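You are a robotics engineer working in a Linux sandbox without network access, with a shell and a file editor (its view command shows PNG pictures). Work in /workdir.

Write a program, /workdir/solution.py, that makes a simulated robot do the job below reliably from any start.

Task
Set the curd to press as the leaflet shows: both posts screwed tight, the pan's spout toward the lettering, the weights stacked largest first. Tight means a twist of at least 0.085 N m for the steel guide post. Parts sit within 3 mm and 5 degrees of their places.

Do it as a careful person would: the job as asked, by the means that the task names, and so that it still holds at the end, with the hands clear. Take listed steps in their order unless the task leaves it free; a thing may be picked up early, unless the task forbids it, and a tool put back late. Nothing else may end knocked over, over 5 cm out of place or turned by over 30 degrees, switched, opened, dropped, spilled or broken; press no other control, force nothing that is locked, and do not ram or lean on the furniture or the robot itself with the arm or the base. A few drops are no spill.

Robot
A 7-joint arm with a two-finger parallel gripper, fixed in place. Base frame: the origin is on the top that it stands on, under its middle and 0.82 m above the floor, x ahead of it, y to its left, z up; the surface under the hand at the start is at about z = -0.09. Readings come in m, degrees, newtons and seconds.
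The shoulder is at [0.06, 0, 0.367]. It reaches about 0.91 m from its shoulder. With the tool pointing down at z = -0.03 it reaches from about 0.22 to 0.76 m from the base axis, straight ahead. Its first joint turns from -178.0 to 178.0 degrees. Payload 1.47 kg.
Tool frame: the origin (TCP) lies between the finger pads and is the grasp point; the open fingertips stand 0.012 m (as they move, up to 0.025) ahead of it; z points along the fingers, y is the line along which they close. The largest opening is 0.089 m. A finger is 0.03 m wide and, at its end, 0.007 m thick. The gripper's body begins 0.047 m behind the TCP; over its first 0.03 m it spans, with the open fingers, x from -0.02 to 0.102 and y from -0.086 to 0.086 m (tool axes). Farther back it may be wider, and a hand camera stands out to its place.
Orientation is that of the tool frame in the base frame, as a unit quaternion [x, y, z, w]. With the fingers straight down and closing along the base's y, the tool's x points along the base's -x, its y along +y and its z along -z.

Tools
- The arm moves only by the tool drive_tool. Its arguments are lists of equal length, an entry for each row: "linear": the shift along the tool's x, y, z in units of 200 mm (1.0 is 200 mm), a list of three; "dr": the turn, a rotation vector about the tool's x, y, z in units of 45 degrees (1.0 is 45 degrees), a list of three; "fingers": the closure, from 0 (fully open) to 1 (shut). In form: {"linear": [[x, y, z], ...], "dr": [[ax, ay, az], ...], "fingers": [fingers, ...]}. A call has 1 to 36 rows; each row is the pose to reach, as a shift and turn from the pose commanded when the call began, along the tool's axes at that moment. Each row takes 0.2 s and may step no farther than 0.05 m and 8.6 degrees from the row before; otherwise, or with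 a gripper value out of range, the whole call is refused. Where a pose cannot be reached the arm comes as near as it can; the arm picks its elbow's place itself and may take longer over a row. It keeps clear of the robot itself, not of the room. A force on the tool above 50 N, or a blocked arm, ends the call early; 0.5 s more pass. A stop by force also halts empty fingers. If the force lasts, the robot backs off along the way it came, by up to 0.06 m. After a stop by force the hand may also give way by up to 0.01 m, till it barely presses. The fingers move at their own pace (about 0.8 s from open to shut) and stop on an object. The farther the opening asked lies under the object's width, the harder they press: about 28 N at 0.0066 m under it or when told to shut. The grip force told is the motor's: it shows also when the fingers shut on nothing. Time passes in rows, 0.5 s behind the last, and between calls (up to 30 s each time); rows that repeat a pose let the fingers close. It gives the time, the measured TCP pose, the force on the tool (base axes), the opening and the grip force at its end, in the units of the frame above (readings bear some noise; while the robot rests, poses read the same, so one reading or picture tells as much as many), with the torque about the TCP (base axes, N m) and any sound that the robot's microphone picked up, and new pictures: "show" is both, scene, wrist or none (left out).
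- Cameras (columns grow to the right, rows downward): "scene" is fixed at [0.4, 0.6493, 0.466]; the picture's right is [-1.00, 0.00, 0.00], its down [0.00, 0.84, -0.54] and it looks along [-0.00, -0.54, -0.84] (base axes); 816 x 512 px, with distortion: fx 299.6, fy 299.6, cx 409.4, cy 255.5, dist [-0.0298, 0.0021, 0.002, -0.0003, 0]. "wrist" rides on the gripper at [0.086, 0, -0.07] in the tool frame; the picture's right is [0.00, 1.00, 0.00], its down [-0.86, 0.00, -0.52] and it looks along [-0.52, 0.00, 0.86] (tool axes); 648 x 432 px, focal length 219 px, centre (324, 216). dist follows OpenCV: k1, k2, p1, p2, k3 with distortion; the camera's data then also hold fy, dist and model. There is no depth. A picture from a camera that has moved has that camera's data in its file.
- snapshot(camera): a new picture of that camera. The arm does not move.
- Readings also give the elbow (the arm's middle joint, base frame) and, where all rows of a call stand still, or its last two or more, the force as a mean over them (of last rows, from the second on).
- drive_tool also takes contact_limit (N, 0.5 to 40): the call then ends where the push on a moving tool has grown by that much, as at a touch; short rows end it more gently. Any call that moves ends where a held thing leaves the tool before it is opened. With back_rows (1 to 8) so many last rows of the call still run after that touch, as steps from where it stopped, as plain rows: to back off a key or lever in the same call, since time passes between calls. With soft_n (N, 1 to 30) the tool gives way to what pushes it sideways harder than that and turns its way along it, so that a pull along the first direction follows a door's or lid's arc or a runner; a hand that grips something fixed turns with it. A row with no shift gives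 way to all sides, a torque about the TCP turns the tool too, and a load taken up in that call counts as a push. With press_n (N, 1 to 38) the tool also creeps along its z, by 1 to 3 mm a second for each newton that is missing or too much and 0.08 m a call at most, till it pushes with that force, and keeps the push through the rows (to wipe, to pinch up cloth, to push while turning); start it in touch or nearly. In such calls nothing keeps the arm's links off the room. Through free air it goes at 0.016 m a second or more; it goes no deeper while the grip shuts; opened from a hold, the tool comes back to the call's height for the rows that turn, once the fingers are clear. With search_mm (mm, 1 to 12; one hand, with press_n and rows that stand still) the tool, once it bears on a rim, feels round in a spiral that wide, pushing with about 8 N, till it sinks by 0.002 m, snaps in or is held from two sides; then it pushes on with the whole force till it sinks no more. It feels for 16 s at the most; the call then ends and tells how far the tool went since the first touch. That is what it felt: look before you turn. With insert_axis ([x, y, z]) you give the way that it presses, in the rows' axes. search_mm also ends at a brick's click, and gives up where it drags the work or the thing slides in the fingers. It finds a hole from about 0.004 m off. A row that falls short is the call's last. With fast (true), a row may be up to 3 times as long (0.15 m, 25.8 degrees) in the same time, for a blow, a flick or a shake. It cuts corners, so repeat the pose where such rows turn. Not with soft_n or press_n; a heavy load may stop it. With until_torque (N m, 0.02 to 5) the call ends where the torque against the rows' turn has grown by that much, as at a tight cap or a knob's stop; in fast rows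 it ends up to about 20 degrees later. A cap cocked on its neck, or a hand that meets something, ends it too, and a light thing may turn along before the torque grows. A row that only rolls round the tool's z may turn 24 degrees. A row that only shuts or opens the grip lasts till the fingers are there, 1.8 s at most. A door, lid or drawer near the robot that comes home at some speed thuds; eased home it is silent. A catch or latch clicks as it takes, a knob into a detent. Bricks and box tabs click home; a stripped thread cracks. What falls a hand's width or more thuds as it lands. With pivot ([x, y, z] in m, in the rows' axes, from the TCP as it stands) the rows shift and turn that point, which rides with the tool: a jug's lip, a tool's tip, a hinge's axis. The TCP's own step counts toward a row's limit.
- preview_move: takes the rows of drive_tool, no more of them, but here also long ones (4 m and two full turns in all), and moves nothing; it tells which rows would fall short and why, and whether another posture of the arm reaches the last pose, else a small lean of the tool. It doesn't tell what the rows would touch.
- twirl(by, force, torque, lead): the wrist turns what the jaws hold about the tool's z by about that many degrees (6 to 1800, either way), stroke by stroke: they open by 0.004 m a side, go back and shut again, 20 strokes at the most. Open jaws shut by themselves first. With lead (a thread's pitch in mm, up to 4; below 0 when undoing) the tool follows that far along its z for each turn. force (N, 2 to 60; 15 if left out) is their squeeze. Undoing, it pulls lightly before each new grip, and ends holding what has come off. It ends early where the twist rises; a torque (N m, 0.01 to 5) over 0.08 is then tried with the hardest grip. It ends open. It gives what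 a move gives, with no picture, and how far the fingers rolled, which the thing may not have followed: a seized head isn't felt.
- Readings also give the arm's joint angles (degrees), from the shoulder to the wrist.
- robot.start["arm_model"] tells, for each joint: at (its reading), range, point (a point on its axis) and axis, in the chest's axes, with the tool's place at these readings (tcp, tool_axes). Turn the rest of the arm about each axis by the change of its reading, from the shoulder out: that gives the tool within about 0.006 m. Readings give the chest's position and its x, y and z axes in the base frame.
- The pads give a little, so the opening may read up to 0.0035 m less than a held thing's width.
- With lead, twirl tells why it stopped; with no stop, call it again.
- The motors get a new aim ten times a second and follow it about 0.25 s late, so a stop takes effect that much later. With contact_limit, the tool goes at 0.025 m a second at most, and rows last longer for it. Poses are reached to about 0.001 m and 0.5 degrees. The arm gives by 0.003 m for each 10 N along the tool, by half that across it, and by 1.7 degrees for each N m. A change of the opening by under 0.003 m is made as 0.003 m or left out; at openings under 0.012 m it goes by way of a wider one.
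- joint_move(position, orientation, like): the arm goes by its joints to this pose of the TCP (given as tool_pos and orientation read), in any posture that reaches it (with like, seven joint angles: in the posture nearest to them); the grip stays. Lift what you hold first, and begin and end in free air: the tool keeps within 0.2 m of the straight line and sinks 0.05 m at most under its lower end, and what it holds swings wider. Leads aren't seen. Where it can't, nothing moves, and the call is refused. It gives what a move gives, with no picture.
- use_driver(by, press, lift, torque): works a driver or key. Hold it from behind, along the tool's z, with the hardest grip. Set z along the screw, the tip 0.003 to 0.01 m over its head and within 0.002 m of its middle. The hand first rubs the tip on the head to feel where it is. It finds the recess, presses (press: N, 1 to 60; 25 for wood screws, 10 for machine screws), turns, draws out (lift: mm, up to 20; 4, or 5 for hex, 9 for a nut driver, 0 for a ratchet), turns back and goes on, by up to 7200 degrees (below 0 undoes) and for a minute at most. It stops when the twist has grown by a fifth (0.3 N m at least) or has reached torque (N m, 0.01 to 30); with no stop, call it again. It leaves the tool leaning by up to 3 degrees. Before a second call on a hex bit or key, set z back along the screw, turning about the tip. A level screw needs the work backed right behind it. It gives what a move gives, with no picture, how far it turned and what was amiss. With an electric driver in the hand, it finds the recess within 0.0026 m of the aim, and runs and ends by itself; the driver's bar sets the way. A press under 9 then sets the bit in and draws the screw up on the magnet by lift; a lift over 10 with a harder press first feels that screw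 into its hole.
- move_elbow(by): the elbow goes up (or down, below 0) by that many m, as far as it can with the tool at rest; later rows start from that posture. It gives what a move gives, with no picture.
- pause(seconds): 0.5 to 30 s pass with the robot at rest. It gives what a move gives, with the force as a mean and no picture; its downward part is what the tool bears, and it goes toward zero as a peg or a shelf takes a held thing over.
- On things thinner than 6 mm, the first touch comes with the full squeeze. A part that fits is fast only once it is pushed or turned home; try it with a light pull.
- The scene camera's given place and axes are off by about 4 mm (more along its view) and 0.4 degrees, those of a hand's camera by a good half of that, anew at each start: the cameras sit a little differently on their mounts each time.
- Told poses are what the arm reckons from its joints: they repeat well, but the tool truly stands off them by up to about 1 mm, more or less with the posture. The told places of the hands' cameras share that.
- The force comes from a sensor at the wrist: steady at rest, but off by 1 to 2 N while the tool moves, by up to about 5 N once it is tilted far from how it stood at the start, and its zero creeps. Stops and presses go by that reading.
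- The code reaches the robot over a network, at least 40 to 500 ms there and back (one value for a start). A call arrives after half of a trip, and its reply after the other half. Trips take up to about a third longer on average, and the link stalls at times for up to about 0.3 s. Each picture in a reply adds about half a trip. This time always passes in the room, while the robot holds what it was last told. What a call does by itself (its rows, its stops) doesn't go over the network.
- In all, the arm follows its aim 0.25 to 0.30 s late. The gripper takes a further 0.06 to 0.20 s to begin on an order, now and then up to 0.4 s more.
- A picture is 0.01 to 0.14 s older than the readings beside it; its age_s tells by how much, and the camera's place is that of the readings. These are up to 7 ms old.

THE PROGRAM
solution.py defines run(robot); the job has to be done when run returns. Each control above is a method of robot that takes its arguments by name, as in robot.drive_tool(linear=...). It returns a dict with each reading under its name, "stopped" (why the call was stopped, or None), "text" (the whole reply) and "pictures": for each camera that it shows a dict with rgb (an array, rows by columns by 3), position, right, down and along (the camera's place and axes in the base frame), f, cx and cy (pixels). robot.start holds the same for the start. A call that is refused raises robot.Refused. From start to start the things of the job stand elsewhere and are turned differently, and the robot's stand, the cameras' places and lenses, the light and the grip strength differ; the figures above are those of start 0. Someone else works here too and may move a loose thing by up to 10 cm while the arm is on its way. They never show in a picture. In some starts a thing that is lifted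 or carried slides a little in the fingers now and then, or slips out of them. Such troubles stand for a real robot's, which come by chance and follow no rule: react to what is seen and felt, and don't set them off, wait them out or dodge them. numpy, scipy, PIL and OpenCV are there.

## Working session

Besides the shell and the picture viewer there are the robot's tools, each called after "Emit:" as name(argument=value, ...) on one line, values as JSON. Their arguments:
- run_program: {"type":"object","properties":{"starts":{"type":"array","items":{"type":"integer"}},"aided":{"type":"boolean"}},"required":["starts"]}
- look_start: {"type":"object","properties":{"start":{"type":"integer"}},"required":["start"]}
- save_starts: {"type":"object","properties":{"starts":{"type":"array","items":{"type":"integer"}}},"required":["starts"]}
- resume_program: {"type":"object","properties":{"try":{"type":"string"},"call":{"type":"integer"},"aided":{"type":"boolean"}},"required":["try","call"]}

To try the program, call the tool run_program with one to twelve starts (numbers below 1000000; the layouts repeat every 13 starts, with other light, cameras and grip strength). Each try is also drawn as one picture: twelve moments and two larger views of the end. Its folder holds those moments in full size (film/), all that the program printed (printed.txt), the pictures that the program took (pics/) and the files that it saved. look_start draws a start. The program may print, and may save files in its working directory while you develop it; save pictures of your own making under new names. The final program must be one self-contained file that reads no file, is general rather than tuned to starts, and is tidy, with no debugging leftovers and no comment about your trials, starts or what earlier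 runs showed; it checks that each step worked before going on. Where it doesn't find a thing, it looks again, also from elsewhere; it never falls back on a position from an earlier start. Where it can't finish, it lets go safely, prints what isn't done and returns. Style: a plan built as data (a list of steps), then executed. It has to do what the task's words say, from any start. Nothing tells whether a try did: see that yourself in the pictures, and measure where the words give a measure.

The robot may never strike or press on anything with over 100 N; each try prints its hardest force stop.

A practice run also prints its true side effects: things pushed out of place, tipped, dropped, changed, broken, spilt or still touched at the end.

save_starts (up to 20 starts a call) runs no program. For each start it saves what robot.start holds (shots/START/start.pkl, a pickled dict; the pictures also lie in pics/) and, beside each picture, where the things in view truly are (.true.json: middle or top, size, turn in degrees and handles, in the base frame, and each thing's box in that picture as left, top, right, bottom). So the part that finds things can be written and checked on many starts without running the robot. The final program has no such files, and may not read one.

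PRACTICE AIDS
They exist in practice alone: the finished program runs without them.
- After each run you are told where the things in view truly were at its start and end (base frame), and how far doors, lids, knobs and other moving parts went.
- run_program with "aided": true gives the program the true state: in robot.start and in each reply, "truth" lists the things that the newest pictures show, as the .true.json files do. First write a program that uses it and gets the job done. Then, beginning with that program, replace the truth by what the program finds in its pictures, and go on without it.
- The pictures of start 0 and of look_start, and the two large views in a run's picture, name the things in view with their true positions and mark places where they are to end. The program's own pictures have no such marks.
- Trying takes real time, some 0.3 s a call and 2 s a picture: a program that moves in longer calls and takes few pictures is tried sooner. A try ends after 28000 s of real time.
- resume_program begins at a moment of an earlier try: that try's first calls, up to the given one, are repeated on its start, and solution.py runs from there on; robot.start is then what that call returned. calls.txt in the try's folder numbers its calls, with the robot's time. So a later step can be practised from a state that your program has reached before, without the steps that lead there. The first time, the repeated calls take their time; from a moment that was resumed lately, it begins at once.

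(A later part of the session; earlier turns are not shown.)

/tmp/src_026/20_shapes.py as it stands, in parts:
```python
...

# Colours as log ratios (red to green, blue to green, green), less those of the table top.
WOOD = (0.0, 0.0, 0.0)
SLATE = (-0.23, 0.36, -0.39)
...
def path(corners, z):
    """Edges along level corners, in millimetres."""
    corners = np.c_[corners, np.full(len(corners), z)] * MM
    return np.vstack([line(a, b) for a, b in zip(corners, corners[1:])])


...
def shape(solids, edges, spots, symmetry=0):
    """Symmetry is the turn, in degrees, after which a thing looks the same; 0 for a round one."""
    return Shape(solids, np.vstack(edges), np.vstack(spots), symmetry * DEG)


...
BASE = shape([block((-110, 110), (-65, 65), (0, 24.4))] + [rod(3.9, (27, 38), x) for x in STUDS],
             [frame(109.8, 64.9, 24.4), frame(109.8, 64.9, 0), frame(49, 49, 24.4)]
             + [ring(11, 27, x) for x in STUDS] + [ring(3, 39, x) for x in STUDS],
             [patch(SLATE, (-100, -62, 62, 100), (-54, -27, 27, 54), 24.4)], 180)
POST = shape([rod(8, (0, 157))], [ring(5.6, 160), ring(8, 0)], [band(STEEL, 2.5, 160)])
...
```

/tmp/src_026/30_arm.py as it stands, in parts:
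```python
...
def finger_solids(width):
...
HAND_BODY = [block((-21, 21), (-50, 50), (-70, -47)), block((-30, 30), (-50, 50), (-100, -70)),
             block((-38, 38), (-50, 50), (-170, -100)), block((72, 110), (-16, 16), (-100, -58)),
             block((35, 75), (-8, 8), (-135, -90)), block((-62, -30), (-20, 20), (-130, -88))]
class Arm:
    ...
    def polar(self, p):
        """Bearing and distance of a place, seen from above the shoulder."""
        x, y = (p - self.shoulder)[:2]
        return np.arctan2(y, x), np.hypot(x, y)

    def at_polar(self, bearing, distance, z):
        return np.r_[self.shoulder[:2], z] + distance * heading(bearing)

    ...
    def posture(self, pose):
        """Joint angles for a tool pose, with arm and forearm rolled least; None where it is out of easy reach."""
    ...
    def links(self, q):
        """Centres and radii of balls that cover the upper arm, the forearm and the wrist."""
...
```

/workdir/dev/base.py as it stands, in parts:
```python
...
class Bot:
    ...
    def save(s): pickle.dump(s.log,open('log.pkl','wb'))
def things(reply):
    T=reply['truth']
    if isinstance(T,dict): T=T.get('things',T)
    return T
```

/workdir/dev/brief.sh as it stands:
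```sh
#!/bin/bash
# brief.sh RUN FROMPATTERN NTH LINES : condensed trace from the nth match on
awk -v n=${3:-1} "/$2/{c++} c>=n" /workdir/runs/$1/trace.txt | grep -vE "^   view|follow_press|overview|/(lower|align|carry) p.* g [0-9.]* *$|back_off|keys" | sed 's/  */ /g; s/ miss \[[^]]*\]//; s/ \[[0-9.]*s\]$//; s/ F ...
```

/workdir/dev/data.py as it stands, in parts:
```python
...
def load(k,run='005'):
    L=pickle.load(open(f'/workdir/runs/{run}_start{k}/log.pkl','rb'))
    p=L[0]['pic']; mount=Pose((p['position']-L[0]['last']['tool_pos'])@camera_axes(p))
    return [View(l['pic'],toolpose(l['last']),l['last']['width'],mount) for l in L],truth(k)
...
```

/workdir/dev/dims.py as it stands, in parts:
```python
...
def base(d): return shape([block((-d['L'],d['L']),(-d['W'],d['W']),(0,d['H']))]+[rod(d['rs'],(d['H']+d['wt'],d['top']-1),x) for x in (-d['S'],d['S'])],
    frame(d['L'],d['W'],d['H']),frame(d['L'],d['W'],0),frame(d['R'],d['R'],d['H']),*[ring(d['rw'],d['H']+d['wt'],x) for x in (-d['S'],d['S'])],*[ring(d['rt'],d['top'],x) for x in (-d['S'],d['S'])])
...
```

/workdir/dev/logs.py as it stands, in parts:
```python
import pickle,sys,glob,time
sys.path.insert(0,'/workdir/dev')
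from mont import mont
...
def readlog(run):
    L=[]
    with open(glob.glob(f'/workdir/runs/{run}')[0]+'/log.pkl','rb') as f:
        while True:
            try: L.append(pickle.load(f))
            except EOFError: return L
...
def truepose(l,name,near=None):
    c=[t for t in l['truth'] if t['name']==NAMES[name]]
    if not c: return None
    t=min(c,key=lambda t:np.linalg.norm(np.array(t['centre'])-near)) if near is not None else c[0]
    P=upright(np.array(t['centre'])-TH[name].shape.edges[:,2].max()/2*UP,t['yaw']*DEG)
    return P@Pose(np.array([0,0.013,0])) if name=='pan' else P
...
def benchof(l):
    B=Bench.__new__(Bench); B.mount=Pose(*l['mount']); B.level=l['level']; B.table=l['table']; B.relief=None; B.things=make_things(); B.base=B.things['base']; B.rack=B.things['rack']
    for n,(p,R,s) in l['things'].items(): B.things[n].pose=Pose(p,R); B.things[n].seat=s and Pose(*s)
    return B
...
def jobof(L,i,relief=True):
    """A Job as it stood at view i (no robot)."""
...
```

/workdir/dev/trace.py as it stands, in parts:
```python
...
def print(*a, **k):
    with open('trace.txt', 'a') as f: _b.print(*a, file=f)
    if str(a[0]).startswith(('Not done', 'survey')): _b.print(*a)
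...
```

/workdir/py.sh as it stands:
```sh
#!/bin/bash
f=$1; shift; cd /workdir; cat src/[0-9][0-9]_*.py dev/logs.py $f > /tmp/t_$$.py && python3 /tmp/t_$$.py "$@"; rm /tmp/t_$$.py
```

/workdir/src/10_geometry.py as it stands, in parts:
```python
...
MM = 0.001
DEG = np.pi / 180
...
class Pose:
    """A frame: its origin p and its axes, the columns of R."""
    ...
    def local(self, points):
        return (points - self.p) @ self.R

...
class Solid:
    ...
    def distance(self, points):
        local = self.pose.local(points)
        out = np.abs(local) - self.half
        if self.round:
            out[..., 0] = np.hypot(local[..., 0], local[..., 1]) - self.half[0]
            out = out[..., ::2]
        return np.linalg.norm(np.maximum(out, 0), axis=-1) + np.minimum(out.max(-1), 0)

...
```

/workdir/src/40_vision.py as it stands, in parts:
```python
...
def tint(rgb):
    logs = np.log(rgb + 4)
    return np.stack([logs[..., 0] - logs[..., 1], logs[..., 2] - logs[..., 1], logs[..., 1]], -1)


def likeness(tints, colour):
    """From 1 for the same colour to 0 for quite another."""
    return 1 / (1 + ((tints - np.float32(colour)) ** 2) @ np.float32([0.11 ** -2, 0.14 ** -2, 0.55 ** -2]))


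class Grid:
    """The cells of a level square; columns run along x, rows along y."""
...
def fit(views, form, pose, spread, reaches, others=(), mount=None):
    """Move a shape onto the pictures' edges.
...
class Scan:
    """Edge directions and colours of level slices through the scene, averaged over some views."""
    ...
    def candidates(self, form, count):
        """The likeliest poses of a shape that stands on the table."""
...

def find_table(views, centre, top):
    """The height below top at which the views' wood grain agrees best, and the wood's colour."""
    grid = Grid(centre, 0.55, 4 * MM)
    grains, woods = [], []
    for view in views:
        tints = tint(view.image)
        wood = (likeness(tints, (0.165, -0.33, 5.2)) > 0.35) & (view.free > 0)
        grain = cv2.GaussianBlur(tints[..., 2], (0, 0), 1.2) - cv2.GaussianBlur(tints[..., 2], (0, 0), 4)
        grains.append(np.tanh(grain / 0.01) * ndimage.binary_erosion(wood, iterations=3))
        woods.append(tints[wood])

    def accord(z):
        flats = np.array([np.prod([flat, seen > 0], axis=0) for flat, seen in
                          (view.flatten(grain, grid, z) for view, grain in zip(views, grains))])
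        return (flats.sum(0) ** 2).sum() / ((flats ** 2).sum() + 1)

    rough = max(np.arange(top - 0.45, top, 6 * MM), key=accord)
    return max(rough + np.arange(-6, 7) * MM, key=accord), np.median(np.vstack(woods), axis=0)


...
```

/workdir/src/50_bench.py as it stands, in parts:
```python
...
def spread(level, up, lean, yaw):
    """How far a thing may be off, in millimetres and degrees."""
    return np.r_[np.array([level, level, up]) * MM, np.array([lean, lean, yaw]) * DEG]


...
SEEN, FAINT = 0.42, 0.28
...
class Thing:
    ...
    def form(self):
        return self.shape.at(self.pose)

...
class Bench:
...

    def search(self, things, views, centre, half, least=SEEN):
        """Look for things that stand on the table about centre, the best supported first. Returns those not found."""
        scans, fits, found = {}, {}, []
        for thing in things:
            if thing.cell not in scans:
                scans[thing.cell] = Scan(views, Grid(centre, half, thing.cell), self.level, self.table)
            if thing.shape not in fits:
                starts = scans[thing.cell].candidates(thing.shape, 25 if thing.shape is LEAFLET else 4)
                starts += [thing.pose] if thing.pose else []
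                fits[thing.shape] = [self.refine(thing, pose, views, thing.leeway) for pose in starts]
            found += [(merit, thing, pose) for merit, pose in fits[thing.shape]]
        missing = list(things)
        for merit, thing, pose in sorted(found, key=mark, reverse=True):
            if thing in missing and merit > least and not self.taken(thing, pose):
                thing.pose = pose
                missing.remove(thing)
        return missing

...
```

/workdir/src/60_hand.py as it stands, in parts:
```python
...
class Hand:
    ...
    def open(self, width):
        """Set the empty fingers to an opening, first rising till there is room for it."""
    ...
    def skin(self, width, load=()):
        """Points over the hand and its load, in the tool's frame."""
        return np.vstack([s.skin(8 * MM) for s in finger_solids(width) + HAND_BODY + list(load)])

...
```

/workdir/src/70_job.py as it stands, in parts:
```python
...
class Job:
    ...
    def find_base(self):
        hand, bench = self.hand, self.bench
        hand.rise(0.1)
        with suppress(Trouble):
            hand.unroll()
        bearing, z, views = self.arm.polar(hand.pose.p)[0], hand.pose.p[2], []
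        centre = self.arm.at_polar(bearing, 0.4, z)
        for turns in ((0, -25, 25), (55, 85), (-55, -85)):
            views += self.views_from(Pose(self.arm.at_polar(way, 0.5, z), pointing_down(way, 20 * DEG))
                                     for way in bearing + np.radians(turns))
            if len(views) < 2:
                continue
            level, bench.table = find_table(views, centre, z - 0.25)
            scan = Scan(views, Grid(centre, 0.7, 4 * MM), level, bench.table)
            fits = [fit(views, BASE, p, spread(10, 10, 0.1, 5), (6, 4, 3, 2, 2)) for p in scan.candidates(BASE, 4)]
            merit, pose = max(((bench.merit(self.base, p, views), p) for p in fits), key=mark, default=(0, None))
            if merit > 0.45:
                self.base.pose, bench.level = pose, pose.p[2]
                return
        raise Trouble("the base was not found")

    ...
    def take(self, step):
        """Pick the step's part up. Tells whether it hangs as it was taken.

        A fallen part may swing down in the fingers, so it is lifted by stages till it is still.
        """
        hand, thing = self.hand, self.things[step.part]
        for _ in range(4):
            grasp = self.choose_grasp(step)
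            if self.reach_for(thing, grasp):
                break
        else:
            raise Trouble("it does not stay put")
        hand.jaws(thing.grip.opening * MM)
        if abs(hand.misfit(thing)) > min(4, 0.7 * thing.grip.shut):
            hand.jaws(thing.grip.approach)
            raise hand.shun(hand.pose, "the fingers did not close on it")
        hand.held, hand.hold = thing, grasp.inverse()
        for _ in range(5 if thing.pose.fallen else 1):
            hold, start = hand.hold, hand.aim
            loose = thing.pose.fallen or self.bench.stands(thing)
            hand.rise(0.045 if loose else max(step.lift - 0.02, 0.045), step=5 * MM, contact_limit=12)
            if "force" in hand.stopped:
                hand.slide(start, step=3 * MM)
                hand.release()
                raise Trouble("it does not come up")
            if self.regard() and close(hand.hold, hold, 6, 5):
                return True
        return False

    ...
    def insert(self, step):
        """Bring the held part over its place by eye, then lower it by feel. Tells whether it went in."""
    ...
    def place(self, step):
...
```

View /tmp/a.png

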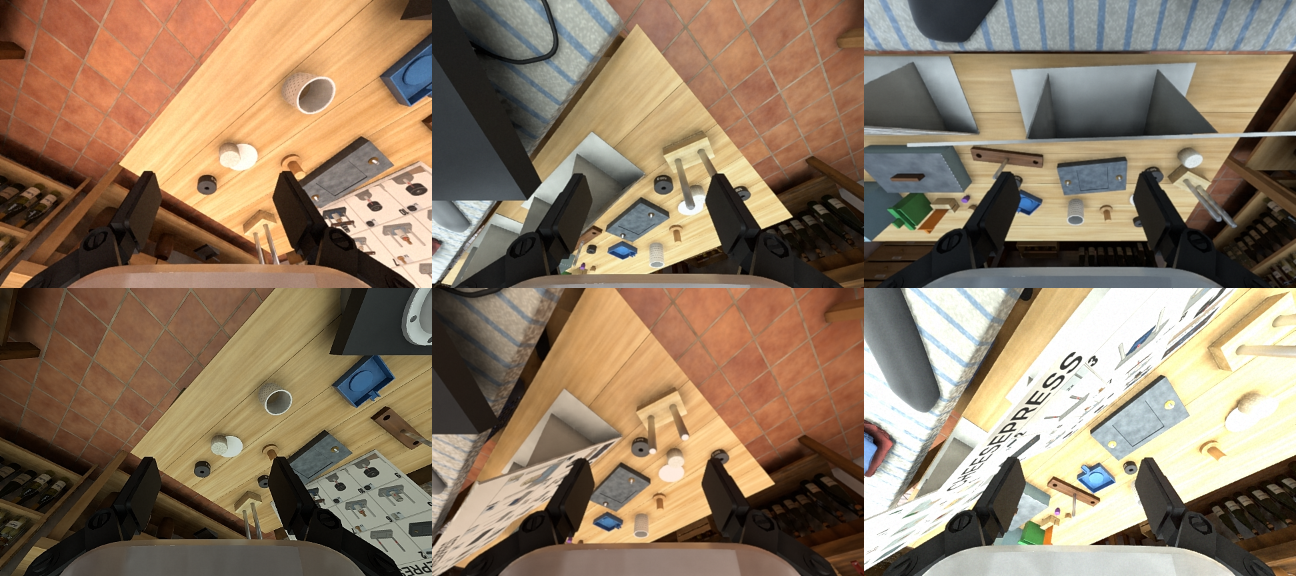

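```bash
cd /workdir && cat > /tmp/e3.py <<'E'
import sys; sys.path.insert(0,'/workdir/dev'); from ed import sub
sub('40_vision.py','''def find_table(views, centre, top):
    """The height below top at which the views' wood grain agrees best, and the wood's colour."""
    grid = Grid(centre, 0.55, 4 * MM)
    grains, woods = [], []
    for view in views:
        tints = tint(view.image)
        wood = (likeness(tints, (0.165, -0.33, 5.2)) > 0.35) & (view.free > 0)
''','''def main_colours(views, count):
    """The colours that fill most of the views, in that order; light ones count for more."""
    tints = np.vstack([tint(view.image)[view.free > 0][::40] for view in views])
    for _ in range(count):
        colour = max(tints[::1 + len(tints) // 300], key=lambda c: (likeness(tints, c) > 0.7) @ np.exp(tints[:, 2]))
        alike = likeness(tints, colour) > 0.35
        yield np.median(tints[alike], axis=0)
        tints = tints[~alike]


def find_level(views, colour, centre, top):
    """The height below top at which the views agree best on the grain of a wood of this colour."""
    grid, grains = Grid(centre, 0.55, 4 * MM), []
    for view in views:
        tints = tint(view.image)
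        wood = (likeness(tints, colour) > 0.35) & (view.free > 0)
''')
sub('40_vision.py','''        woods.append(tints[wood])
''','')
sub('40_vision.py','''key=accord), np.median(np.vstack(woods), axis=0)''','''key=accord)''')
sub('70_job.py','''            if len(views) < 2:
                continue
            level, bench.table = find_table(views, centre, z - 0.25)
            scan = Scan(views, Grid(centre, 0.7, 4 * MM), level, bench.table)
            fits = [fit(views, BASE, p, spread(10, 10, 0.1, 5), (6, 4, 3, 2, 2)) for p in scan.candidates(BASE, 4)]
            merit, pose = max(((bench.merit(self.base, p, views), p) for p in fits), key=mark, default=(0, None))
            if merit > 0.45:
                self.base.pose, bench.level = pose, pose.p[2]
                return
''','''            if len(views) > 1 and any(bench.spot_base(views, wood, centre) for wood in main_colours(views, 3)):
                return
''')
sub('50_bench.py','''    def search(self, things''','''    def spot_base(self, views, wood, centre):
        """Look for the base on a table of this colour, well below centre. Tells whether it is there."""
        self.table = wood
        scan = Scan(views, Grid(centre, 0.7, 4 * MM), find_level(views, wood, centre, centre[2] - 0.25), wood)
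        fits = [fit(views, BASE, pose, spread(10, 10, 0.1, 5), (6, 4, 3, 2, 2)) for pose in scan.candidates(BASE, 4)]
        merit, pose = max(((self.merit(self.base, p, views), p) for p in fits), key=mark, default=(0, None))
        if merit > 0.45:
            self.base.pose, self.level = pose, pose.p[2]
        return merit > 0.45

    def search(self, things''')
E
python3 /tmp/e3.py; cat > /tmp/cast3.py <<'E'
from multiprocessing import Pool
def one(d):
    with open(d,'rb') as f:
        try: Ls=[pickle.load(f) for _ in range(4)]
        except Exception: return
    if 'find_base' not in Ls[0]['where'] or Ls[3]['table'] is None: return
    V=[view(l) for l in Ls[:3] if 'find_base' in l['where']]; J=Job(_Robot); B=benchof(Ls[0])
    z=Ls[0]['tool'][0][2]; centre=J.arm.at_polar(J.arm.polar(Ls[0]['tool'][0])[0],0.4,z); out=[]
    for w in main_colours(V,3):
        B.base.pose=None; ok=B.spot_base(V,w,centre); out.append((ok,w,ok and B.merit(B.base,B.base.pose,V),B.level))
    return d.split('/')[-2],Ls[3]['table'],out
D={int(d.split('start')[1].split('/')[0]):d for d in sorted(glob.glob('/workdir/runs/0[1-3]*/log.pkl'))}
with Pool(4) as p: R=[r for r in p.map(one,list(D.values())) if r]
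print(len(R),'first ok',sum(r[2][0][0] for r in R),'others ok',sum(o[0] for r in R for o in r[2][1:]))
A=np.array([r[2][0][1]-r[1] for r in R if r[2][0][0]]); print(A.mean(0),A.std(0),A.min(0),A.max(0)); print('merits',np.sort([r[2][0][2] for r in R])[:10])
for r in R:
    if not r[2][0][0] or any(o[0] for o in r[2][1:]) or np.abs((r[2][0][1]-r[1])/(0.02,0.03,0.1)).max()>1: print(r)
E
nproc; time ./py.sh /tmp/cast3.py
```

```text
2
101 first ok 81 others ok 21
[-0.   -0.    0.01] [0.02 0.   0.05] [-0.21 -0.02 -0.03] [0.01 0.01 0.39]
merits [0. 0. 0. 0. 0. 0. 0. 0. 0. 0.]
('011_start2', array([ 0.21, -0.37,  5.28], dtype=float32), [(np.False_, array([ 0.08, -0.11,  5.32], dtype=float32), np.False_, 0.019100000000000006), (np.True_, array([ 0.21, -0.38,  5.28], dtype=float32), np.float64(0.6646215921170778), np.float64(-0.09170555527774264)), (np.False_, array([-0.21,  0.27,  4.81], dtype=float32), np.False_, np.float64(-0.09170555527774264))])
('015_start31', array([ 0.2 , -0.4 ,  5.29], dtype=float32), [(np.False_, array([ 0.05, -0.12,  5.33], dtype=float32), np.False_, -0.03609999999999999), (np.True_, array([ 0.2 , -0.4 ,  5.29], dtype=float32), np.float64(0.7609816462832677), np.float64(-0.08377754032099924)), (np.False_, array([-0.23,  0.25,  4.81], dtype=float32), np.False_, np.float64(-0.08377754032099924))])
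('015_start32', array([ 0.17, -0.35,  5.24], dtype=float32), [(np.False_, array([-0.  , -0.05,  5.35], dtype=float32), np.False_, 0.064), (np.True_, array([ 0.17, -0.35,  5.24], dtype=float32), np.float64(0.7136732403157411), np.float64(-0.004431881572075587)), (np.False_, array([ 0.43, -0.32,  4.57], dtype=float32), np.False_, np.float64(-0.004431881572075587))])
('017_start38', array([ 0.17, -0.37,  5.09], dtype=float32), [(np.False_, array([ 0.  , -0.08,  5.13], dtype=float32), np.False_, 0.12020000000000003), (np.True_, array([ 0.18, -0.37,  5.09], dtype=float32), np.float64(0.6784812928391358), np.float64(-0.0011156529148633938)), (np.False_, array([ 0.4 , -0.34,  4.51], dtype=float32), np.False_, np.float64(-0.0011156529148633938))])
('017_start42', array([ 0.14, -0.35,  5.38], dtype=float32), [(np.False_, array([-0.  , -0.09,  5.34], dtype=float32), np.False_, -0.057499999999999996), (np.True_, array([ 0.14, -0.35,  5.38], dtype=float32), np.float64(0.692639909038991), np.float64(-0.09168133630977972)), (np.False_, array([-0.29,  0.28,  4.91], dtype=float32), np.False_, np.float64(-0.09168133630977972))])
('017_start45', array([ 0.11, -0.28,  5.24], dtype=float32), [(np.False_, array([-0.06, -0.  ,  5.28], dtype=float32), np.False_, 0.10770000000000002), (np.True_, array([ 0.11, -0.28,  5.24], dtype=float32), np.float64(0.7141445104682571), np.float64(0.0027025870583091234)), (np.False_, array([ 0.35, -0.25,  4.62], dtype=float32), np.False_, np.float64(0.0027025870583091234))])
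('018_start51', array([ 0.14, -0.3 ,  5.05], dtype=float32), [(np.False_, array([-0.04,  0.  ,  5.17], dtype=float32), np.False_, 0.056599999999999984), (np.True_, array([ 0.14, -0.3 ,  5.05], dtype=float32), np.float64(0.6377345254100653), np.float64(-0.005890627822411216)), (np.False_, array([ 0.38, -0.26,  4.42], dtype=float32), np.False_, np.float64(-0.005890627822411216))])
('023_start54', array([ 0.15, -0.34,  5.29], dtype=float32), [(np.False_, array([-0.01, -0.07,  5.26], dtype=float32), np.False_, 0.017199999999999993), (np.True_, array([ 0.15, -0.34,  5.29], dtype=float32), np.float64(0.7344834283221185), np.float64(-0.08588168142182416)), (np.False_, array([ 0.42, -0.35,  4.57], dtype=float32), np.False_, np.float64(-0.08588168142182416))])
('023_start63', array([ 0.18, -0.36,  5.27], dtype=float32), [(np.False_, array([ 0.02, -0.09,  5.31], dtype=float32), np.False_, -0.009399999999999992), (np.True_, array([ 0.18, -0.36,  5.27], dtype=float32), np.float64(0.7179389126987027), np.float64(-0.09216611157730552)), (np.False_, array([-0.26,  0.28,  4.81], dtype=float32), np.False_, np.float64(-0.09216611157730552))])
('023_start64', array([ 0.21, -0.39,  5.04], dtype=float32), [(np.False_, array([ 0.04, -0.08,  5.16], dtype=float32), np.False_, 0.09150000000000003), (np.True_, array([ 0.21, -0.39,  5.02], dtype=float32), np.float64(0.6647296754870897), np.float64(0.004259571250940077)), (np.False_, array([ 0.46, -0.36,  4.31], dtype=float32), np.False_, np.float64(0.004259571250940077))])
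('023_start71', array([ 0.16, -0.36,  5.19], dtype=float32), [(np.False_, array([-0.02, -0.06,  5.33], dtype=float32), np.False_, 0.0791), (np.True_, array([ 0.16, -0.36,  5.19], dtype=float32), np.float64(0.6919296614144105), np.float64(-0.00011317352406130728)), (np.False_, array([ 0.41, -0.33,  4.53], dtype=float32), np.False_, np.float64(-0.00011317352406130728))])
('023_start72', array([ 0.12, -0.33,  5.4 ], dtype=float32), [(np.False_, array([-0.  , -0.03,  5.53], dtype=float32), np.False_, -0.039099999999999996), (np.True_, array([ 0.04, -0.31,  5.51], dtype=float32), np.float64(0.522558402437215), np.float64(-0.08925087896376908)), (np.False_, array([ 0.21, -0.4 ,  4.9 ], dtype=float32), np.False_, np.float64(-0.08925087896376908))])
('023_start80', array([ 0.13, -0.31,  5.38], dtype=float32), [(np.False_, array([-0.02, -0.04,  5.36], dtype=float32), np.False_, 0.016699999999999993), (np.True_, array([ 0.12, -0.31,  5.41], dtype=float32), np.float64(0.6726849527129785), np.float64(-0.09770884636261333)), (np.False_, array([ 0.41, -0.31,  4.63], dtype=float32), np.False_, np.float64(-0.09770884636261333))])
('024_start65', array([ 0.17, -0.32,  5.3 ], dtype=float32), [(np.False_, array([ 0.01, -0.05,  5.29], dtype=float32), np.False_, -0.07049999999999998), (np.True_, array([ 0.17, -0.32,  5.3 ], dtype=float32), np.float64(0.7175311918615356), np.float64(-0.0913530224364074)), (np.False_, array([-0.27,  0.33,  4.73], dtype=float32), np.False_, np.float64(-0.0913530224364074))])
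('026_start77', array([ 0.21, -0.42,  5.12], dtype=float32), [(np.False_, array([ 0.04, -0.11,  5.21], dtype=float32), np.False_, 0.12009999999999998), (np.True_, array([ 0.22, -0.42,  5.1 ], dtype=float32), np.float64(0.6877230467460678), np.float64(6.730171177066946e-05)), (np.False_, array([ 0.47, -0.4 ,  4.47], dtype=float32), np.False_, np.float64(6.730171177066946e-05))])
('027_start132', array([ 0.15, -0.38,  5.4 ], dtype=float32), [(np.False_, array([ 0.  , -0.07,  5.48], dtype=float32), np.False_, -0.008300000000000002), (np.True_, array([ 0.14, -0.38,  5.41], dtype=float32), np.float64(0.6536027474049854), np.float64(-0.09289053801874149)), (np.False_, array([ 0.45, -0.36,  4.57], dtype=float32), np.False_, np.float64(-0.09289053801874149))])
('027_start136', array([ 0.15, -0.3 ,  5.28], dtype=float32), [(np.False_, array([-0.02, -0.02,  5.33], dtype=float32), np.False_, 0.1154), (np.True_, array([ 0.15, -0.29,  5.28], dtype=float32), np.float64(0.7105989859508778), np.float64(-0.0020163592788343043)), (np.False_, array([ 0.37, -0.27,  4.72], dtype=float32), np.False_, np.float64(-0.0020163592788343043))])
('027_start140', array([ 0.13, -0.31,  5.41], dtype=float32), [(np.True_, array([ 0.08, -0.3 ,  5.47], dtype=float32), np.float64(0.5374495722707305), np.float64(-0.09023863688667329)), (np.False_, array([ 0.02, -0.04,  5.41], dtype=float32), np.False_, np.float64(-0.09023863688667329)), (np.True_, array([ 0.23, -0.37,  4.97], dtype=float32), np.float64(0.5102280631959211), np.float64(-0.09023848188054613))])
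('032_start157', array([ 0.22, -0.36,  5.17], dtype=float32), [(np.False_, array([ 0.06, -0.09,  5.14], dtype=float32), np.False_, 0.009599999999999997), (np.True_, array([ 0.22, -0.37,  5.17], dtype=float32), np.float64(0.6565569659428551), np.float64(-0.09151408255041092)), (np.False_, array([ 0.5 , -0.37,  4.37], dtype=float32), np.False_, np.float64(-0.09151408255041092))])
('032_start158', array([ 0.2 , -0.3 ,  5.13], dtype=float32), [(np.False_, array([ 0.03, -0.02,  5.14], dtype=float32), np.False_, 0.0007000000000000062), (np.True_, array([ 0.2 , -0.3 ,  5.13], dtype=float32), np.float64(0.7249007732624825), np.float64(-0.0875416561598759)), (np.False_, array([-0.27,  0.38,  4.61], dtype=float32), np.False_, np.float64(-0.0875416561598759))])
('032_start160', array([ 0.11, -0.32,  5.2 ], dtype=float32), [(np.False_, array([-0.06, -0.03,  5.22], dtype=float32), np.False_, 0.010000000000000009), (np.True_, array([ 0.11, -0.32,  5.2 ], dtype=float32), np.float64(0.7195120462912182), np.float64(-0.08901755308998077)), (np.False_, array([ 0.38, -0.32,  4.39], dtype=float32), np.False_, np.float64(-0.08901755308998077))])
('032_start163', array([ 0.15, -0.36,  5.38], dtype=float32), [(np.True_, array([ 0.08, -0.34,  5.47], dtype=float32), np.float64(0.5053305098954972), np.float64(-0.09255545459371632)), (np.False_, array([ 0.38, -0.31,  4.9 ], dtype=float32), np.False_, np.float64(-0.09255545459371632)), (np.False_, array([ 0.01, -0.08,  5.24], dtype=float32), np.False_, np.float64(-0.09255545459371632))])
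('032_start169', array([ 0.17, -0.19,  4.93], dtype=float32), [(np.True_, array([-0.04, -0.22,  5.33], dtype=float32), np.float64(0.6421658747789903), np.float64(-0.09315285707526065)), (np.False_, array([-0.18,  0.05,  5.25], dtype=float32), np.False_, np.float64(-0.09315285707526065)), (np.False_, array([ 0.19, -0.19,  4.85], dtype=float32), np.False_, np.float64(-0.09315285707526065))])
real	2m33.559s
user	4m59.034s
sys	0m1.921s
```

```bash
cd /workdir && cat > /tmp/e4.py <<'E'
import sys; sys.path.insert(0,'/workdir/dev'); from ed import sub
sub('40_vision.py','''        alike = likeness(tints, colour) > 0.35
        yield np.median(tints[alike], axis=0)
''','''        for _ in range(4):
            alike = likeness(tints, colour) > 0.35
            colour = tints[alike].mean(0)
        yield colour
''')
E
python3 /tmp/e4.py; cat > /tmp/cast4.py <<'E'
from multiprocessing import Pool
def one(d):
    with open(d,'rb') as f:
        try: Ls=[pickle.load(f) for _ in range(4)]
        except Exception: return
    if 'find_base' not in Ls[0]['where'] or Ls[3]['table'] is None: return
    V=[view(l) for l in Ls[:3] if 'find_base' in l['where']]; t=Ls[3]['table']
    C=list(main_colours(V,3)); k=int(np.argmax([likeness(c,t) for c in C]))
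    return d.split('/')[-2],t,k,C[k]
D={int(d.split('start')[1].split('/')[0]):d for d in sorted(glob.glob('/workdir/runs/0[1-3]*/log.pkl'))}
with Pool(2) as p: R=[r for r in p.map(one,list(D.values())) if r]
A=np.array([r[3]-r[1] for r in R if '169' not in r[0]]); print(A.mean(0),A.std(0),A.min(0),A.max(0),np.bincount([r[2] for r in R]))
for r in R:
    if np.abs((r[3]-r[1])/(0.015,0.025,0.1)).max()>1: print(r[0],r[1],r[2],r[3])
E
time ./py.sh /tmp/cast4.py
```

```text
[-0.    0.   -0.05] [0.01 0.01 0.03] [-0.06 -0.02 -0.16] [0.02 0.02 0.06] [80 20  1]
013_start26 [ 0.14 -0.33  5.39] 0 [ 0.11 -0.33  5.38]
015_start36 [ 0.14 -0.33  5.4 ] 0 [ 0.12 -0.33  5.38]
018_start37 [ 0.16 -0.31  5.3 ] 0 [ 0.17 -0.31  5.2 ]
018_start53 [ 0.2  -0.42  5.07] 0 [ 0.21 -0.43  4.91]
023_start72 [ 0.12 -0.33  5.4 ] 1 [ 0.06 -0.31  5.46]
023_start80 [ 0.13 -0.31  5.38] 1 [ 0.11 -0.31  5.36]
026_start59 [ 0.21 -0.38  5.2 ] 0 [ 0.22 -0.39  5.08]
027_start132 [ 0.15 -0.38  5.4 ] 1 [ 0.13 -0.37  5.38]
027_start134 [ 0.16 -0.35  5.36] 0 [ 0.15 -0.35  5.33]
027_start140 [ 0.13 -0.31  5.41] 0 [ 0.09 -0.3   5.43]
032_start163 [ 0.15 -0.36  5.38] 0 [ 0.1  -0.34  5.42]
032_start166 [ 0.11 -0.34  5.38] 0 [ 0.1  -0.33  5.37]
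032_start169 [ 0.17 -0.19  4.93] 2 [ 0.19 -0.19  4.76]
real	0m6.407s
user	0m11.490s
sys	0m0.596s
```

```bash
cd /workdir && cat > /tmp/cast5.py <<'E'
def est(V,t,limit,how):
    T=np.vstack([tint(v.image)[(v.free>0)&(v.image.max(-1)<limit)][::20] for v in V]); c=t
    for _ in range(5): c=how(T[likeness(T,c)>0.35],axis=0)
    return c
for run in ['023_start72','027_start140','032_start163','013_start26','032_start166','018_start53','032_start160']:
    L=readlog(run); k=[j for j,m in enumerate(L) if 'reach_for' in m['where']][0]; B=benchof(L[k]); t=L[k]['table']
    V0=[view(l) for l in L[:3]]; V=[view(m,B.mount) for m in L[3:k] if 'overview' in m['where']]
    print(run,'clipped share',np.mean([(v.image[...,0]>250)[likeness(tint(v.image),t)>0.35].mean() for v in V0]).round(2))
    for name,c in (('old',t),('med',est(V0,t,999,np.median)),('uncl',est(V0,t,252,np.median)),('uncl254',est(V0,t,254.5,np.median))):
        B.table=c; bare=np.mean([(likeness(tint(v.image)-c,WOOD)>0.45)[v.free>0].mean() for v in V])
        print('  ',name.ljust(8),c,np.array([B.merit(x,x.pose,V) for x in B.things.values() if x.pose and x.shape is not POST]),round(bare,3))
print([n for n,x in B.things.items() if x.pose and x.shape is not POST])
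E
time ./py.sh /tmp/cast5.py
```

```text
023_start72 clipped share 0.69
   old      [ 0.12 -0.33  5.4 ] [0.79 0.58 0.69 0.49 0.49 0.72 0.43 0.76 0.78 0.74 0.82 0.68 0.57] 0.273
   med      [ 0.03 -0.31  5.52] [0.57 0.59 0.49 0.48 0.35 0.49 0.6  0.57 0.58 0.53 0.61 0.55 0.44] 0.314
   uncl     [ 0.15 -0.33  5.28] [0.75 0.53 0.71 0.49 0.51 0.75 0.38 0.73 0.76 0.73 0.78 0.65 0.57] 0.233
   uncl254  [ 0.07 -0.32  5.47] [0.68 0.62 0.58 0.48 0.41 0.59 0.54 0.67 0.68 0.63 0.72 0.62 0.51] 0.365
027_start140 clipped share 0.72
   old      [ 0.13 -0.31  5.41] [0.71 0.77 0.82 0.47 0.8  0.71 0.6  0.72 0.77 0.75 0.74 0.69 0.62] 0.358
   med      [ 0.09 -0.3   5.46] [0.6  0.73 0.74 0.46 0.7  0.61 0.6  0.63 0.65 0.63 0.63 0.61 0.52] 0.35
   uncl     [ 0.18 -0.32  5.25] [0.74 0.71 0.79 0.51 0.78 0.73 0.54 0.74 0.82 0.8  0.76 0.71 0.69] 0.313
   uncl254  [ 0.13 -0.31  5.41] [0.71 0.77 0.83 0.47 0.8  0.71 0.6  0.72 0.77 0.75 0.73 0.69 0.62] 0.359
032_start163 clipped share 0.58
   old      [ 0.15 -0.36  5.38] [0.76 0.69 0.72 0.47 0.56 0.76 0.53 0.74 0.78 0.69 0.8  0.76 0.73] 0.379
   med      [ 0.1  -0.35  5.45] [0.63 0.71 0.66 0.44 0.51 0.65 0.58 0.64 0.67 0.58 0.67 0.66 0.62] 0.374
   uncl     [ 0.23 -0.35  5.04] [0.59 0.47 0.57 0.48 0.43 0.62 0.35 0.61 0.62 0.62 0.68 0.62 0.62] 0.252
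   uncl254  [ 0.18 -0.37  5.26] [0.75 0.61 0.68 0.5  0.52 0.76 0.46 0.74 0.77 0.72 0.81 0.76 0.74] 0.343
013_start26 clipped share 0.57
   old      [ 0.14 -0.33  5.39] [0.77 0.77 0.83 0.52 0.78 0.73 0.59 0.7  0.82 0.73 0.77 0.72 0.66] 0.392
   med      [ 0.12 -0.33  5.42] [0.74 0.76 0.81 0.5  0.75 0.69 0.57 0.69 0.8  0.7  0.74 0.69 0.63] 0.385
   uncl     [ 0.16 -0.34  5.29] [0.78 0.76 0.82 0.55 0.79 0.77 0.58 0.69 0.8  0.74 0.78 0.74 0.69] 0.399
   uncl254  [ 0.14 -0.33  5.38] [0.77 0.77 0.84 0.53 0.78 0.74 0.59 0.7  0.82 0.74 0.77 0.73 0.67] 0.393
032_start166 clipped share 0.44
   old      [ 0.11 -0.34  5.38] [0.76 0.77 0.78 0.51 0.77 0.58 0.59 0.72 0.68 0.76 0.74 0.49 0.6 ] 0.399
   med      [ 0.11 -0.33  5.41] [0.76 0.76 0.77 0.5  0.76 0.56 0.58 0.71 0.68 0.75 0.74 0.49 0.59] 0.396
   uncl     [ 0.12 -0.34  5.33] [0.77 0.77 0.79 0.52 0.79 0.6  0.6  0.73 0.69 0.76 0.75 0.51 0.62] 0.405
   uncl254  [ 0.11 -0.34  5.37] [0.77 0.77 0.78 0.51 0.77 0.58 0.59 0.72 0.68 0.76 0.75 0.5  0.6 ] 0.4
018_start53 clipped share 0.0
   old      [ 0.2  -0.42  5.07] [0.79 0.76 0.78 0.62 0.72 0.75 0.57 0.75 0.78 0.74 0.83 0.64 0.66] 0.383
   med      [ 0.2  -0.43  5.04] [0.77 0.75 0.74 0.61 0.71 0.73 0.58 0.74 0.78 0.74 0.82 0.64 0.65] 0.386
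   uncl     [ 0.2  -0.43  5.04] [0.77 0.75 0.74 0.61 0.71 0.73 0.58 0.74 0.78 0.74 0.82 0.64 0.65] 0.386
   uncl254  [ 0.2  -0.43  5.04] [0.77 0.75 0.74 0.61 0.71 0.73 0.58 0.74 0.78 0.74 0.82 0.64 0.65] 0.386
032_start160 clipped share 0.0
   old      [ 0.11 -0.32  5.2 ] [0.8  0.79 0.85 0.67 0.77 0.81 0.55 0.74 0.81 0.83 0.79 0.72 0.72] 0.385
   med      [ 0.11 -0.32  5.2 ] [0.8  0.79 0.85 0.67 0.77 0.81 0.55 0.74 0.81 0.83 0.79 0.72 0.72] 0.385
   uncl     [ 0.11 -0.32  5.2 ] [0.8  0.79 0.85 0.67 0.77 0.81 0.55 0.74 0.81 0.83 0.79 0.72 0.72] 0.385
   uncl254  [ 0.11 -0.32  5.2 ] [0.8  0.79 0.85 0.67 0.77 0.81 0.55 0.74 0.81 0.83 0.79 0.72 0.72] 0.384
['base', 'rack', 'curd stand', 'pan', 'curd', 'hoop', 'follower', 'bar', 'large weight', 'medium weight', 'small weight', 'leaflet', 'other leaflet']
real	0m10.682s
user	0m10.506s
sys	0m0.305s
```

```bash
cd /workdir && cat > /tmp/e5.py <<'E'
import sys,re; sys.path.insert(0,'/workdir/dev'); from ed import sub
s=open('/workdir/src/40_vision.py').read(); a=s.index('def main_colours'); b=s.index('def find_level')
s=s[:a]+'''def table_colours(views):
    """What the table's colour may be: that of pale wood in white light, or one that fills much of the views."""
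    tints = rest = np.vstack([tint(view.image)[view.free > 0][::40] for view in views])
    guesses = [PALE_WOOD]
    while len(guesses) < 4 and len(rest):
        guesses.append(max(rest[::1 + len(rest) // 300], key=lambda c: (likeness(rest, c) > 0.7) @ np.exp(rest[:, 2])))
        rest = rest[likeness(rest, guesses[-1]) < 0.35]
    groups = [tints[likeness(tints, guess) > 0.35] for guess in guesses]
    return [np.median(group, axis=0) for group in groups if len(group)]


'''+s[b:]
open('/workdir/src/40_vision.py','w').write(s)
sub('20_shapes.py','''# Colours as log ratios (red to green, blue to green, green), less those of the table top.
''','''# Colours as log ratios (red to green, blue to green, green); after the first, less those of the table top.
PALE_WOOD = (0.165, -0.33, 5.2)
''')
sub('50_bench.py','''        """Look for the base on a table of this colour, well below centre. Tells whether it is there."""''','''        """The merit and the pose of the base on a table of this colour well below centre, and that colour."""''')
sub('50_bench.py','''        merit, pose = max(((self.merit(self.base, p, views), p) for p in fits), key=mark, default=(0, None))
        if merit > 0.45:
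            self.base.pose, self.level = pose, pose.p[2]
        return merit > 0.45
''','''        return max(((self.merit(self.base, p, views), p, wood) for p in fits), key=mark, default=(0, None, wood))
''')
sub('70_job.py','''            if len(views) > 1 and any(bench.spot_base(views, wood, centre) for wood in main_colours(views, 3)):
                return
''','''            if len(views) < 2:
                continue
            merit, pose, bench.table = max((bench.spot_base(views, c, centre) for c in table_colours(views)), key=mark)
            if merit > SEEN:
                self.base.pose, bench.level = pose, pose.p[2]
                return
''')
E
python3 /tmp/e5.py; cat > /tmp/cast6.py <<'E'
from multiprocessing import Pool
def one(d):
    with open(d,'rb') as f:
        try: Ls=[pickle.load(f) for _ in range(4)]
        except Exception: return
    if 'find_base' not in Ls[0]['where'] or Ls[3]['table'] is None: return
    V=[view(l) for l in Ls[:3] if 'find_base' in l['where']]; J=Job(_Robot); B=benchof(Ls[0])
    z=Ls[0]['tool'][0][2]; centre=J.arm.at_polar(J.arm.polar(Ls[0]['tool'][0])[0],0.4,z)
    out=[B.spot_base(V,w,centre) for w in table_colours(V)]; m,p,w=max(out,key=mark); T=truepose(Ls[0],'base')
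    wrong=max([o[0] for o in out if o[1] and np.linalg.norm(o[1].p-p.p)>0.03]+[0])
    return d.split('/')[-2],Ls[3]['table'],m,w,wrong,T and np.linalg.norm(p.p-T.p)
D={int(d.split('start')[1].split('/')[0]):d for d in sorted(glob.glob('/workdir/runs/0[1-3]*/log.pkl'))}
with Pool(2) as p: R=[r for r in p.map(one,list(D.values())) if r]
print(len(R),'merits',np.sort([r[2] for r in R])[:8],'wrong',np.sort([r[4] for r in R])[-5:],'err',np.sort([r[5] or 0 for r in R])[-5:]*1000)
for r in R:
    if np.abs((r[3]-r[1])/(0.02,0.03,0.1)).max()>1: print(r[0],r[1],r[3],r[2])
E
time ./py.sh /tmp/cast6.py; awk 'length>120' src/*.py
```

```text
101 merits [0.57 0.58 0.6  0.62 0.63 0.64 0.64 0.64] wrong [0.19 0.19 0.2  0.2  0.21] err [ 7.77  8.23  8.35  8.61 11.29]
027_start140 [ 0.13 -0.31  5.41] [ 0.17 -0.33  5.34] 0.7128879931226106
032_start169 [ 0.17 -0.19  4.93] [-0.04 -0.22  5.33] 0.6421658747789903
real	2m56.916s
user	5m46.003s
sys	0m2.311s
```

```bash
cd /workdir && dev/brief.sh 032_start158 "attempt: tighten second" 1 75 150
```

```text
 attempt: tighten second post try 1 done t=379
 choose_grasp: pan r 0.780 tilt 22 at [34. 46.6 34.8] yaw 18
 387.1 drive take/reach_for p [457.1 291.7 153.5] w 23.2 g 0.1 
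 388.3 drive take/reach_for p [456.6 291.5 159.9] w 23.2 g 0.0 
 392.1 joint take/reach_for p [770.2 283.3 160.2] w 23.2 g 0.0 
 398.1 drive take/reach_for p [769.9 283.6 35.5] w 23.2 g 0.0 
 search: pan 0.80 err [ 0.2 -0. 0.4] lean 0.0/0 yaw 0.0
 402.2 drive take/reach_for p [770.8 284.1 -14.7] w 23.2 g 0.0 
 search: pan 0.81 err [0.6 0.1 0.9] lean 0.0/0 yaw 0.1
 405.6 drive take/reach_for p [770.6 283.9 -53.7] w 23.2 g 0.1 
 407.7 drive place/take p [770.4 283.8 -54. ] w 2.9 g 24.6 
 410.5 drive place/take p [770.5 283.4 -9.3] w 2.9 g 24.9 
 in_fingers: pan 0.86 hold [ 18. -46.2 45.5] [21.6 -0.1] err [0.3 0.3 1.1] lean 0.3/0 yaw 0.2
 426.4 drive put_down/lower p [714. 273. -53.7] F [-0.1, 0.1, 0.7] w 2.9 g 25.5 NOT OK stopped in row 21: the force on the tool changed by as much as 
 lower: True above -0.0
 428.0 drive place/put_down p [713.1 273. -53.6] w 14.8 g 0.0 
 429.6 drive place/put_down p [712.6 272.4 -4.8] w 14.8 g 0.0 
 attempt: place pan try 1 NOT DONE t=430
 choose_grasp: pan r 0.680 tilt 5 at [-25.5 -46.6 32.4] yaw 63
 435.2 drive take/reach_for p [713.1 272.8 -4.3] w 23.9 g 0.1 
 436.9 drive take/reach_for p [712.1 272.1 45.4] w 23.9 g 0.2 
 438.4 joint take/reach_for p [620.9 331.8 46.2] w 23.9 g 0.2 
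 439.8 drive take/reach_for p [620.8 332.6 33.9] w 23.9 g 0.1 
 search: pan 0.73 err [0.5 0.9 0.9] lean 0.0/0 yaw 0.1
 444.0 drive take/reach_for p [620.7 332.2 -17.1] w 23.9 g 0.0 
 search: pan 0.69 err [0.2 0.7 0.4] lean 0.0/0 yaw -0.0
 447.4 drive take/reach_for p [621.5 332.2 -38. ] F [0.1, -0.1, 0.9] w 23.9 g 0.1 NOT OK stopped in row 9: the force on the tool changed by as much as
place pan: the fingers did not get round it
 attempt: place pan try 2 NOT DONE t=450
 choose_grasp: pan r 0.680 tilt 0 at [ 27. -46.6 32.5] yaw 63
 455.8 drive take/reach_for p [620.5 332.6 11.9] w 23.9 g 0.1 
 456.9 joint take/reach_for p [620.5 280. 33.2] w 23.9 g 0.1 
 search: pan 0.74 err [-0.4 1.4 0.5] lean 0.0/0 yaw -0.0
 461.0 drive take/reach_for p [619.8 280.7 -16.5] w 23.9 g 0.1 
 search: pan 0.73 err [0.4 1.3 0.7] lean 0.0/0 yaw -0.1
 464.6 drive take/reach_for p [621.3 280.4 -57.1] w 23.9 g 0.1 
 466.4 drive place/take p [621.3 280.3 -57.3] w 2.9 g 25.2 
 469.2 drive place/take p [621. 280. -11.5] w 2.9 g 25.3 
 in_fingers: pan 0.90 hold [26.9 46.5 32.4] [ 0.2 -0.1] err [-0.6 0.8 0. ] lean 0.2/0 yaw -0.1
 485.3 drive insert/carry p [531.3 292.6 6.3] F [0.1, 0.4, -0.9] w 2.9 g 25.0 NOT OK stopped in row 34: the force on the tool changed by as much as wa
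place pan: a move ended early
 attempt: place pan try 3 NOT DONE t=488
 491.6 drive insert/carry p [532.6 292.5 6.1] F [0.0, -0.2, -0.1] w 2.9 g 25.4 NOT OK stopped in row 12: the force on the tool changed by as much as w
place pan: a move ended early
 attempt: place pan try 4 NOT DONE t=495
 in_fingers: pan 0.88 hold [26.7 46.4 32.7] [0.2 0.2] err [ 0.5 -0.5 0.3] lean 0.3/1 yaw -0.3
 518.2 drive put_down/lower p [653.7 358.9 -57.5] F [0.2, 0.2, 0.7] w 2.9 g 25.2 NOT OK stopped in row 21: the force on the tool changed by as much as
 lower: True above -0.8
 520.0 drive place/put_down p [653.7 358.9 -57.5] w 14.8 g 0.0 
 521.5 drive place/put_down p [653.1 358.3 -7.4] w 14.8 g 0.0 
 attempt: place pan try 5 NOT DONE t=522
 choose_grasp: pan r 0.680 tilt 0 at [ 0. 46.6 32.5] yaw -42
 526.1 drive take/reach_for p [653.4 358.4 -7.3] w 23.9 g 0.1 
 527.7 joint take/reach_for p [654.8 261.2 33.6] w 23.9 g 0.1 
 search: pan 0.82 err [-1.1 -0.5 0.7] lean 0.0/0 yaw -0.2
 531.9 drive take/reach_for p [654.2 261. -17. ] w 23.9 g 0.2 
 search: pan 0.75 err [-0.4 0.2 0.5] lean 0.0/0 yaw -0.0
 535.6 drive take/reach_for p [655.4 262.4 -56.8] w 23.9 g 0.0 
 538.0 drive place/take p [655.2 262.2 -57. ] w 2.9 g 25.1 
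 540.8 drive place/take p [654.8 261.7 -12.7] w 2.9 g 25.7 
 in_fingers: pan 0.89 hold [ -0.1 -46.5 32.7] [0. 0.] err [-0.8 0.2 -0.5] lean 0.1/0 yaw -0.0
 566.5 drive insert/lower p [495.6 202.8 -35.6] F [-0.4, 0.1, 0.4] w 2.9 g 25.4 NOT OK stopped in row 9: the force on the tool changed by as much as w
 lower: True above -0.2
 568.1 drive attempt/place p [495.5 202.8 -35.6] w 14.8 g 0.1 
 569.5 drive place/withdraw p [494.9 202.2 4.2] w 14.8 g 0.1 
 seated: pan True seat [ 0.1 -0.6 0.2] 0.89 err [0.1 0.4 0.5] lean 0.2/0 yaw -0.3
 attempt: place pan try 6 done t=570
 choose_grasp: curd r 0.618 tilt 0 at [ 0. -0. 34.5] yaw -47
 577.5 drive take/reach_for p [495.2 202.5 4. ] w 71.6 g 0.0 
 580.6 drive take/reach_for p [495.3 202.4 154. ] w 71.6 g 0.1 
 582.7 joint take/reach_for p [489. 451.3 154. ] w 71.6 g 0.0 
 588.3 drive take/reach_for p [489.5 450.9 39. ] w 71.6 g 0.1 
 search: curd 0.64 err [0. 0.5 1.1] lean 10.6/11
 592.4 drive take/reach_for p [489.6 450.9 -10.5] w 71.6 g 0.2 
 search: curd 0.54 err [0.2 0.4 1.8] lean 10.6/11
```

```bash
cd /workdir && grep -n "view " runs/032_start158/trace.txt | awk -F'[: ]+' '{print $1":"$3}' | tr '\n' ' ' | cut -c1-900; echo; grep -nE "NOT OK" runs/032_start158/trace.txt | sed -n 3,10p | cut -c1-150;  cat > /tmp/a158.py <<'E'
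L=readlog('032_start158')
for i,l in enumerate(L):
    if 430<l['time']<500: print(i,l['time'],l['where'],l['tool'][0]*1000)
E
./py.sh /tmp/a158.py
```

```text
3:0 5:1 7:2 9:3 11:4 13:5 15:6 17:7 19:8 24:9 28:10 32:11 36:12 40:13 48:14 51:15 56:16 59:17 62:18 65:19 67:20 71:21 80:22 91:23 98:24 101:25 106:26 109:27 112:28 115:29 117:30 121:31 130:32 141:33 150:34 153:35 158:36 161:37 164:38 167:39 181:40 184:41 193:42 196:43 201:44 204:45 207:46 218:47 221:48 224:49 236:50 239:51 244:52 247:53 250:54 253:55 255:56 259:57 268:58 277:59 280:60 285:61 288:62 291:63 294:64 296:65 300:66 309:67 318:68 323:69 326:70 331:71 334:72 337:73 340:74 342:75 346:76 356:77 365:78 368:79 373:80 376:81 379:82 382:83 384:84 388:85 398:86 407:87 410:88 415:89 418:90 421:91 424:92 426:93 430:94 440:95 449:96 452:97 457:98 460:99 463:100 466:101 468:102 472:103 482:104 491:105 494:106 499:107 502:108 505:109 508:110 510:111 514:112 524:113 533:114 536:115 541:116 544:117 547:118 550:119 552:120 556:121 566:122 

88:    229.9 twirl tighten/screw p [590.9 186.4  80.6] miss  F [-0.1, 0.1, 0.0] w 25.2 g 0.1 NOT OK the twist at the wrist rose to the torque asked fo
126:    268.7 drive insert/lower p [457.1 292.1  85.8] miss [-0.  -0.1  5.5] F [0.2, 0.3, -2.5] w 16.0 g 27.7 NOT OK stopped in row 5: the force on th
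137:    341.3 twirl tighten/screw p [456.7 291.7  82. ] miss  F [0.1, -0.2, 0.2] w 25.2 g 0.1 NOT OK short rolled 1090.0 Tz 0.01 
138:    375.6 twirl tighten/screw p [457.  291.9  80.9] miss  F [0.1, -0.1, 0.2] w 25.2 g 0.1 NOT OK the twist at the wrist rose to the torque asked f
171:    426.4 drive put_down/lower p [714.  273.  -53.7] miss [ 0.6  0.2 22.4] F [-0.1, 0.1, 0.7] w 2.9 g 25.5 NOT OK stopped in row 21: the force on 
186:    447.4 drive take/reach_for p [621.5 332.2 -38. ] miss [ 0.9 -0.  19.1] F [0.1, -0.1, 0.9] w 23.9 g 0.1 NOT OK stopped in row 9: the force on t
209:    485.3 drive insert/carry p [531.3 292.6   6.3] miss [-0.   0.2  8.3] F [0.1, 0.4, -0.9] w 2.9 g 25.0 NOT OK stopped in row 34: the force on th
213:    491.6 drive insert/carry p [532.6 292.5   6.1] miss [1.2 0.1 8. ] F [0.0, -0.2, -0.1] w 2.9 g 25.4 NOT OK stopped in row 12: the force on the 
40 439.8 take/reach_for [620.8 332.6  33.9]
41 444.0 take/reach_for [620.7 332.2 -17.1]
42 456.9 take/reach_for [620.5 280.   33.2]
43 461.0 take/reach_for [619.8 280.7 -16.5]
44 469.2 take/regard [621.  280.  -11.5]
45 473.3 carry/regard [620.7 279.7 164.1]
46 477.3 carry/regard [531.3 292.5 163.7]
47 497.6 carry/regard [530.2 291.4 177.8]
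```

```bash
cd /workdir && cat > /tmp/a158.py <<'E'
L=readlog('032_start158')
for i,p in ((41,[621.5,332.2,-38]),(46,[531.3,292.6,6.3])):
    J=jobof(L,i); H=J.hand; P=Pose(np.array(p)*MM,H.pose.R); q=J.arm.posture(P); print(np.degrees(q),P.yaw/DEG)
    balls,radii=J.arm.links(q)
    for t in J.things.values():
        if not t.pose or t is H.held: continue
        sol=t.form.solids
        best=min((min(s.distance(P.place(h.skin(3*MM))).min() for s in sol),k) for k,h in enumerate(finger_solids(H.width)+HAND_BODY))
        arm=min((s.distance(balls)-radii).min() for s in sol)
        if min(best[0],arm)<0.03: print('  ',t.name,np.round(best[0]*1000,1),best[1],np.round(arm*1000,1),'in tool',P.local(t.pose.place([0,0,t.shape.edges[:,2].max()]))*1000)
    print('  relief',J.bench.relief.distance(P.place(H.skin(H.width))).min())
from PIL import Image
Image.fromarray(np.hstack([view(L[41]).image,view(L[46]).image]).astype(np.uint8)).save('/tmp/a.png')
E
./py.sh /tmp/a158.py
```

```text
[ 26.95  68.66   3.57  72.96   2.29  36.   -63.57] 89.91499148743131
   pan 6.3 4 133.3 in tool [-27.76  46.08  26.58]
   hoop 5.8 2 92.7 in tool [ 53.1  -36.64 -13.94]
  relief 0.1891721776695875
[ 32.1   48.33  -0.23 104.45  -0.15  27.3   70.61] -38.53654358844823
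   first post 21.9 11 84.1 in tool [112.49  45.87 -91.12]
   second post 16.1 10 45.3 in tool [-57.38  47.51 -91.72]
  relief 0.15122673870733375
```

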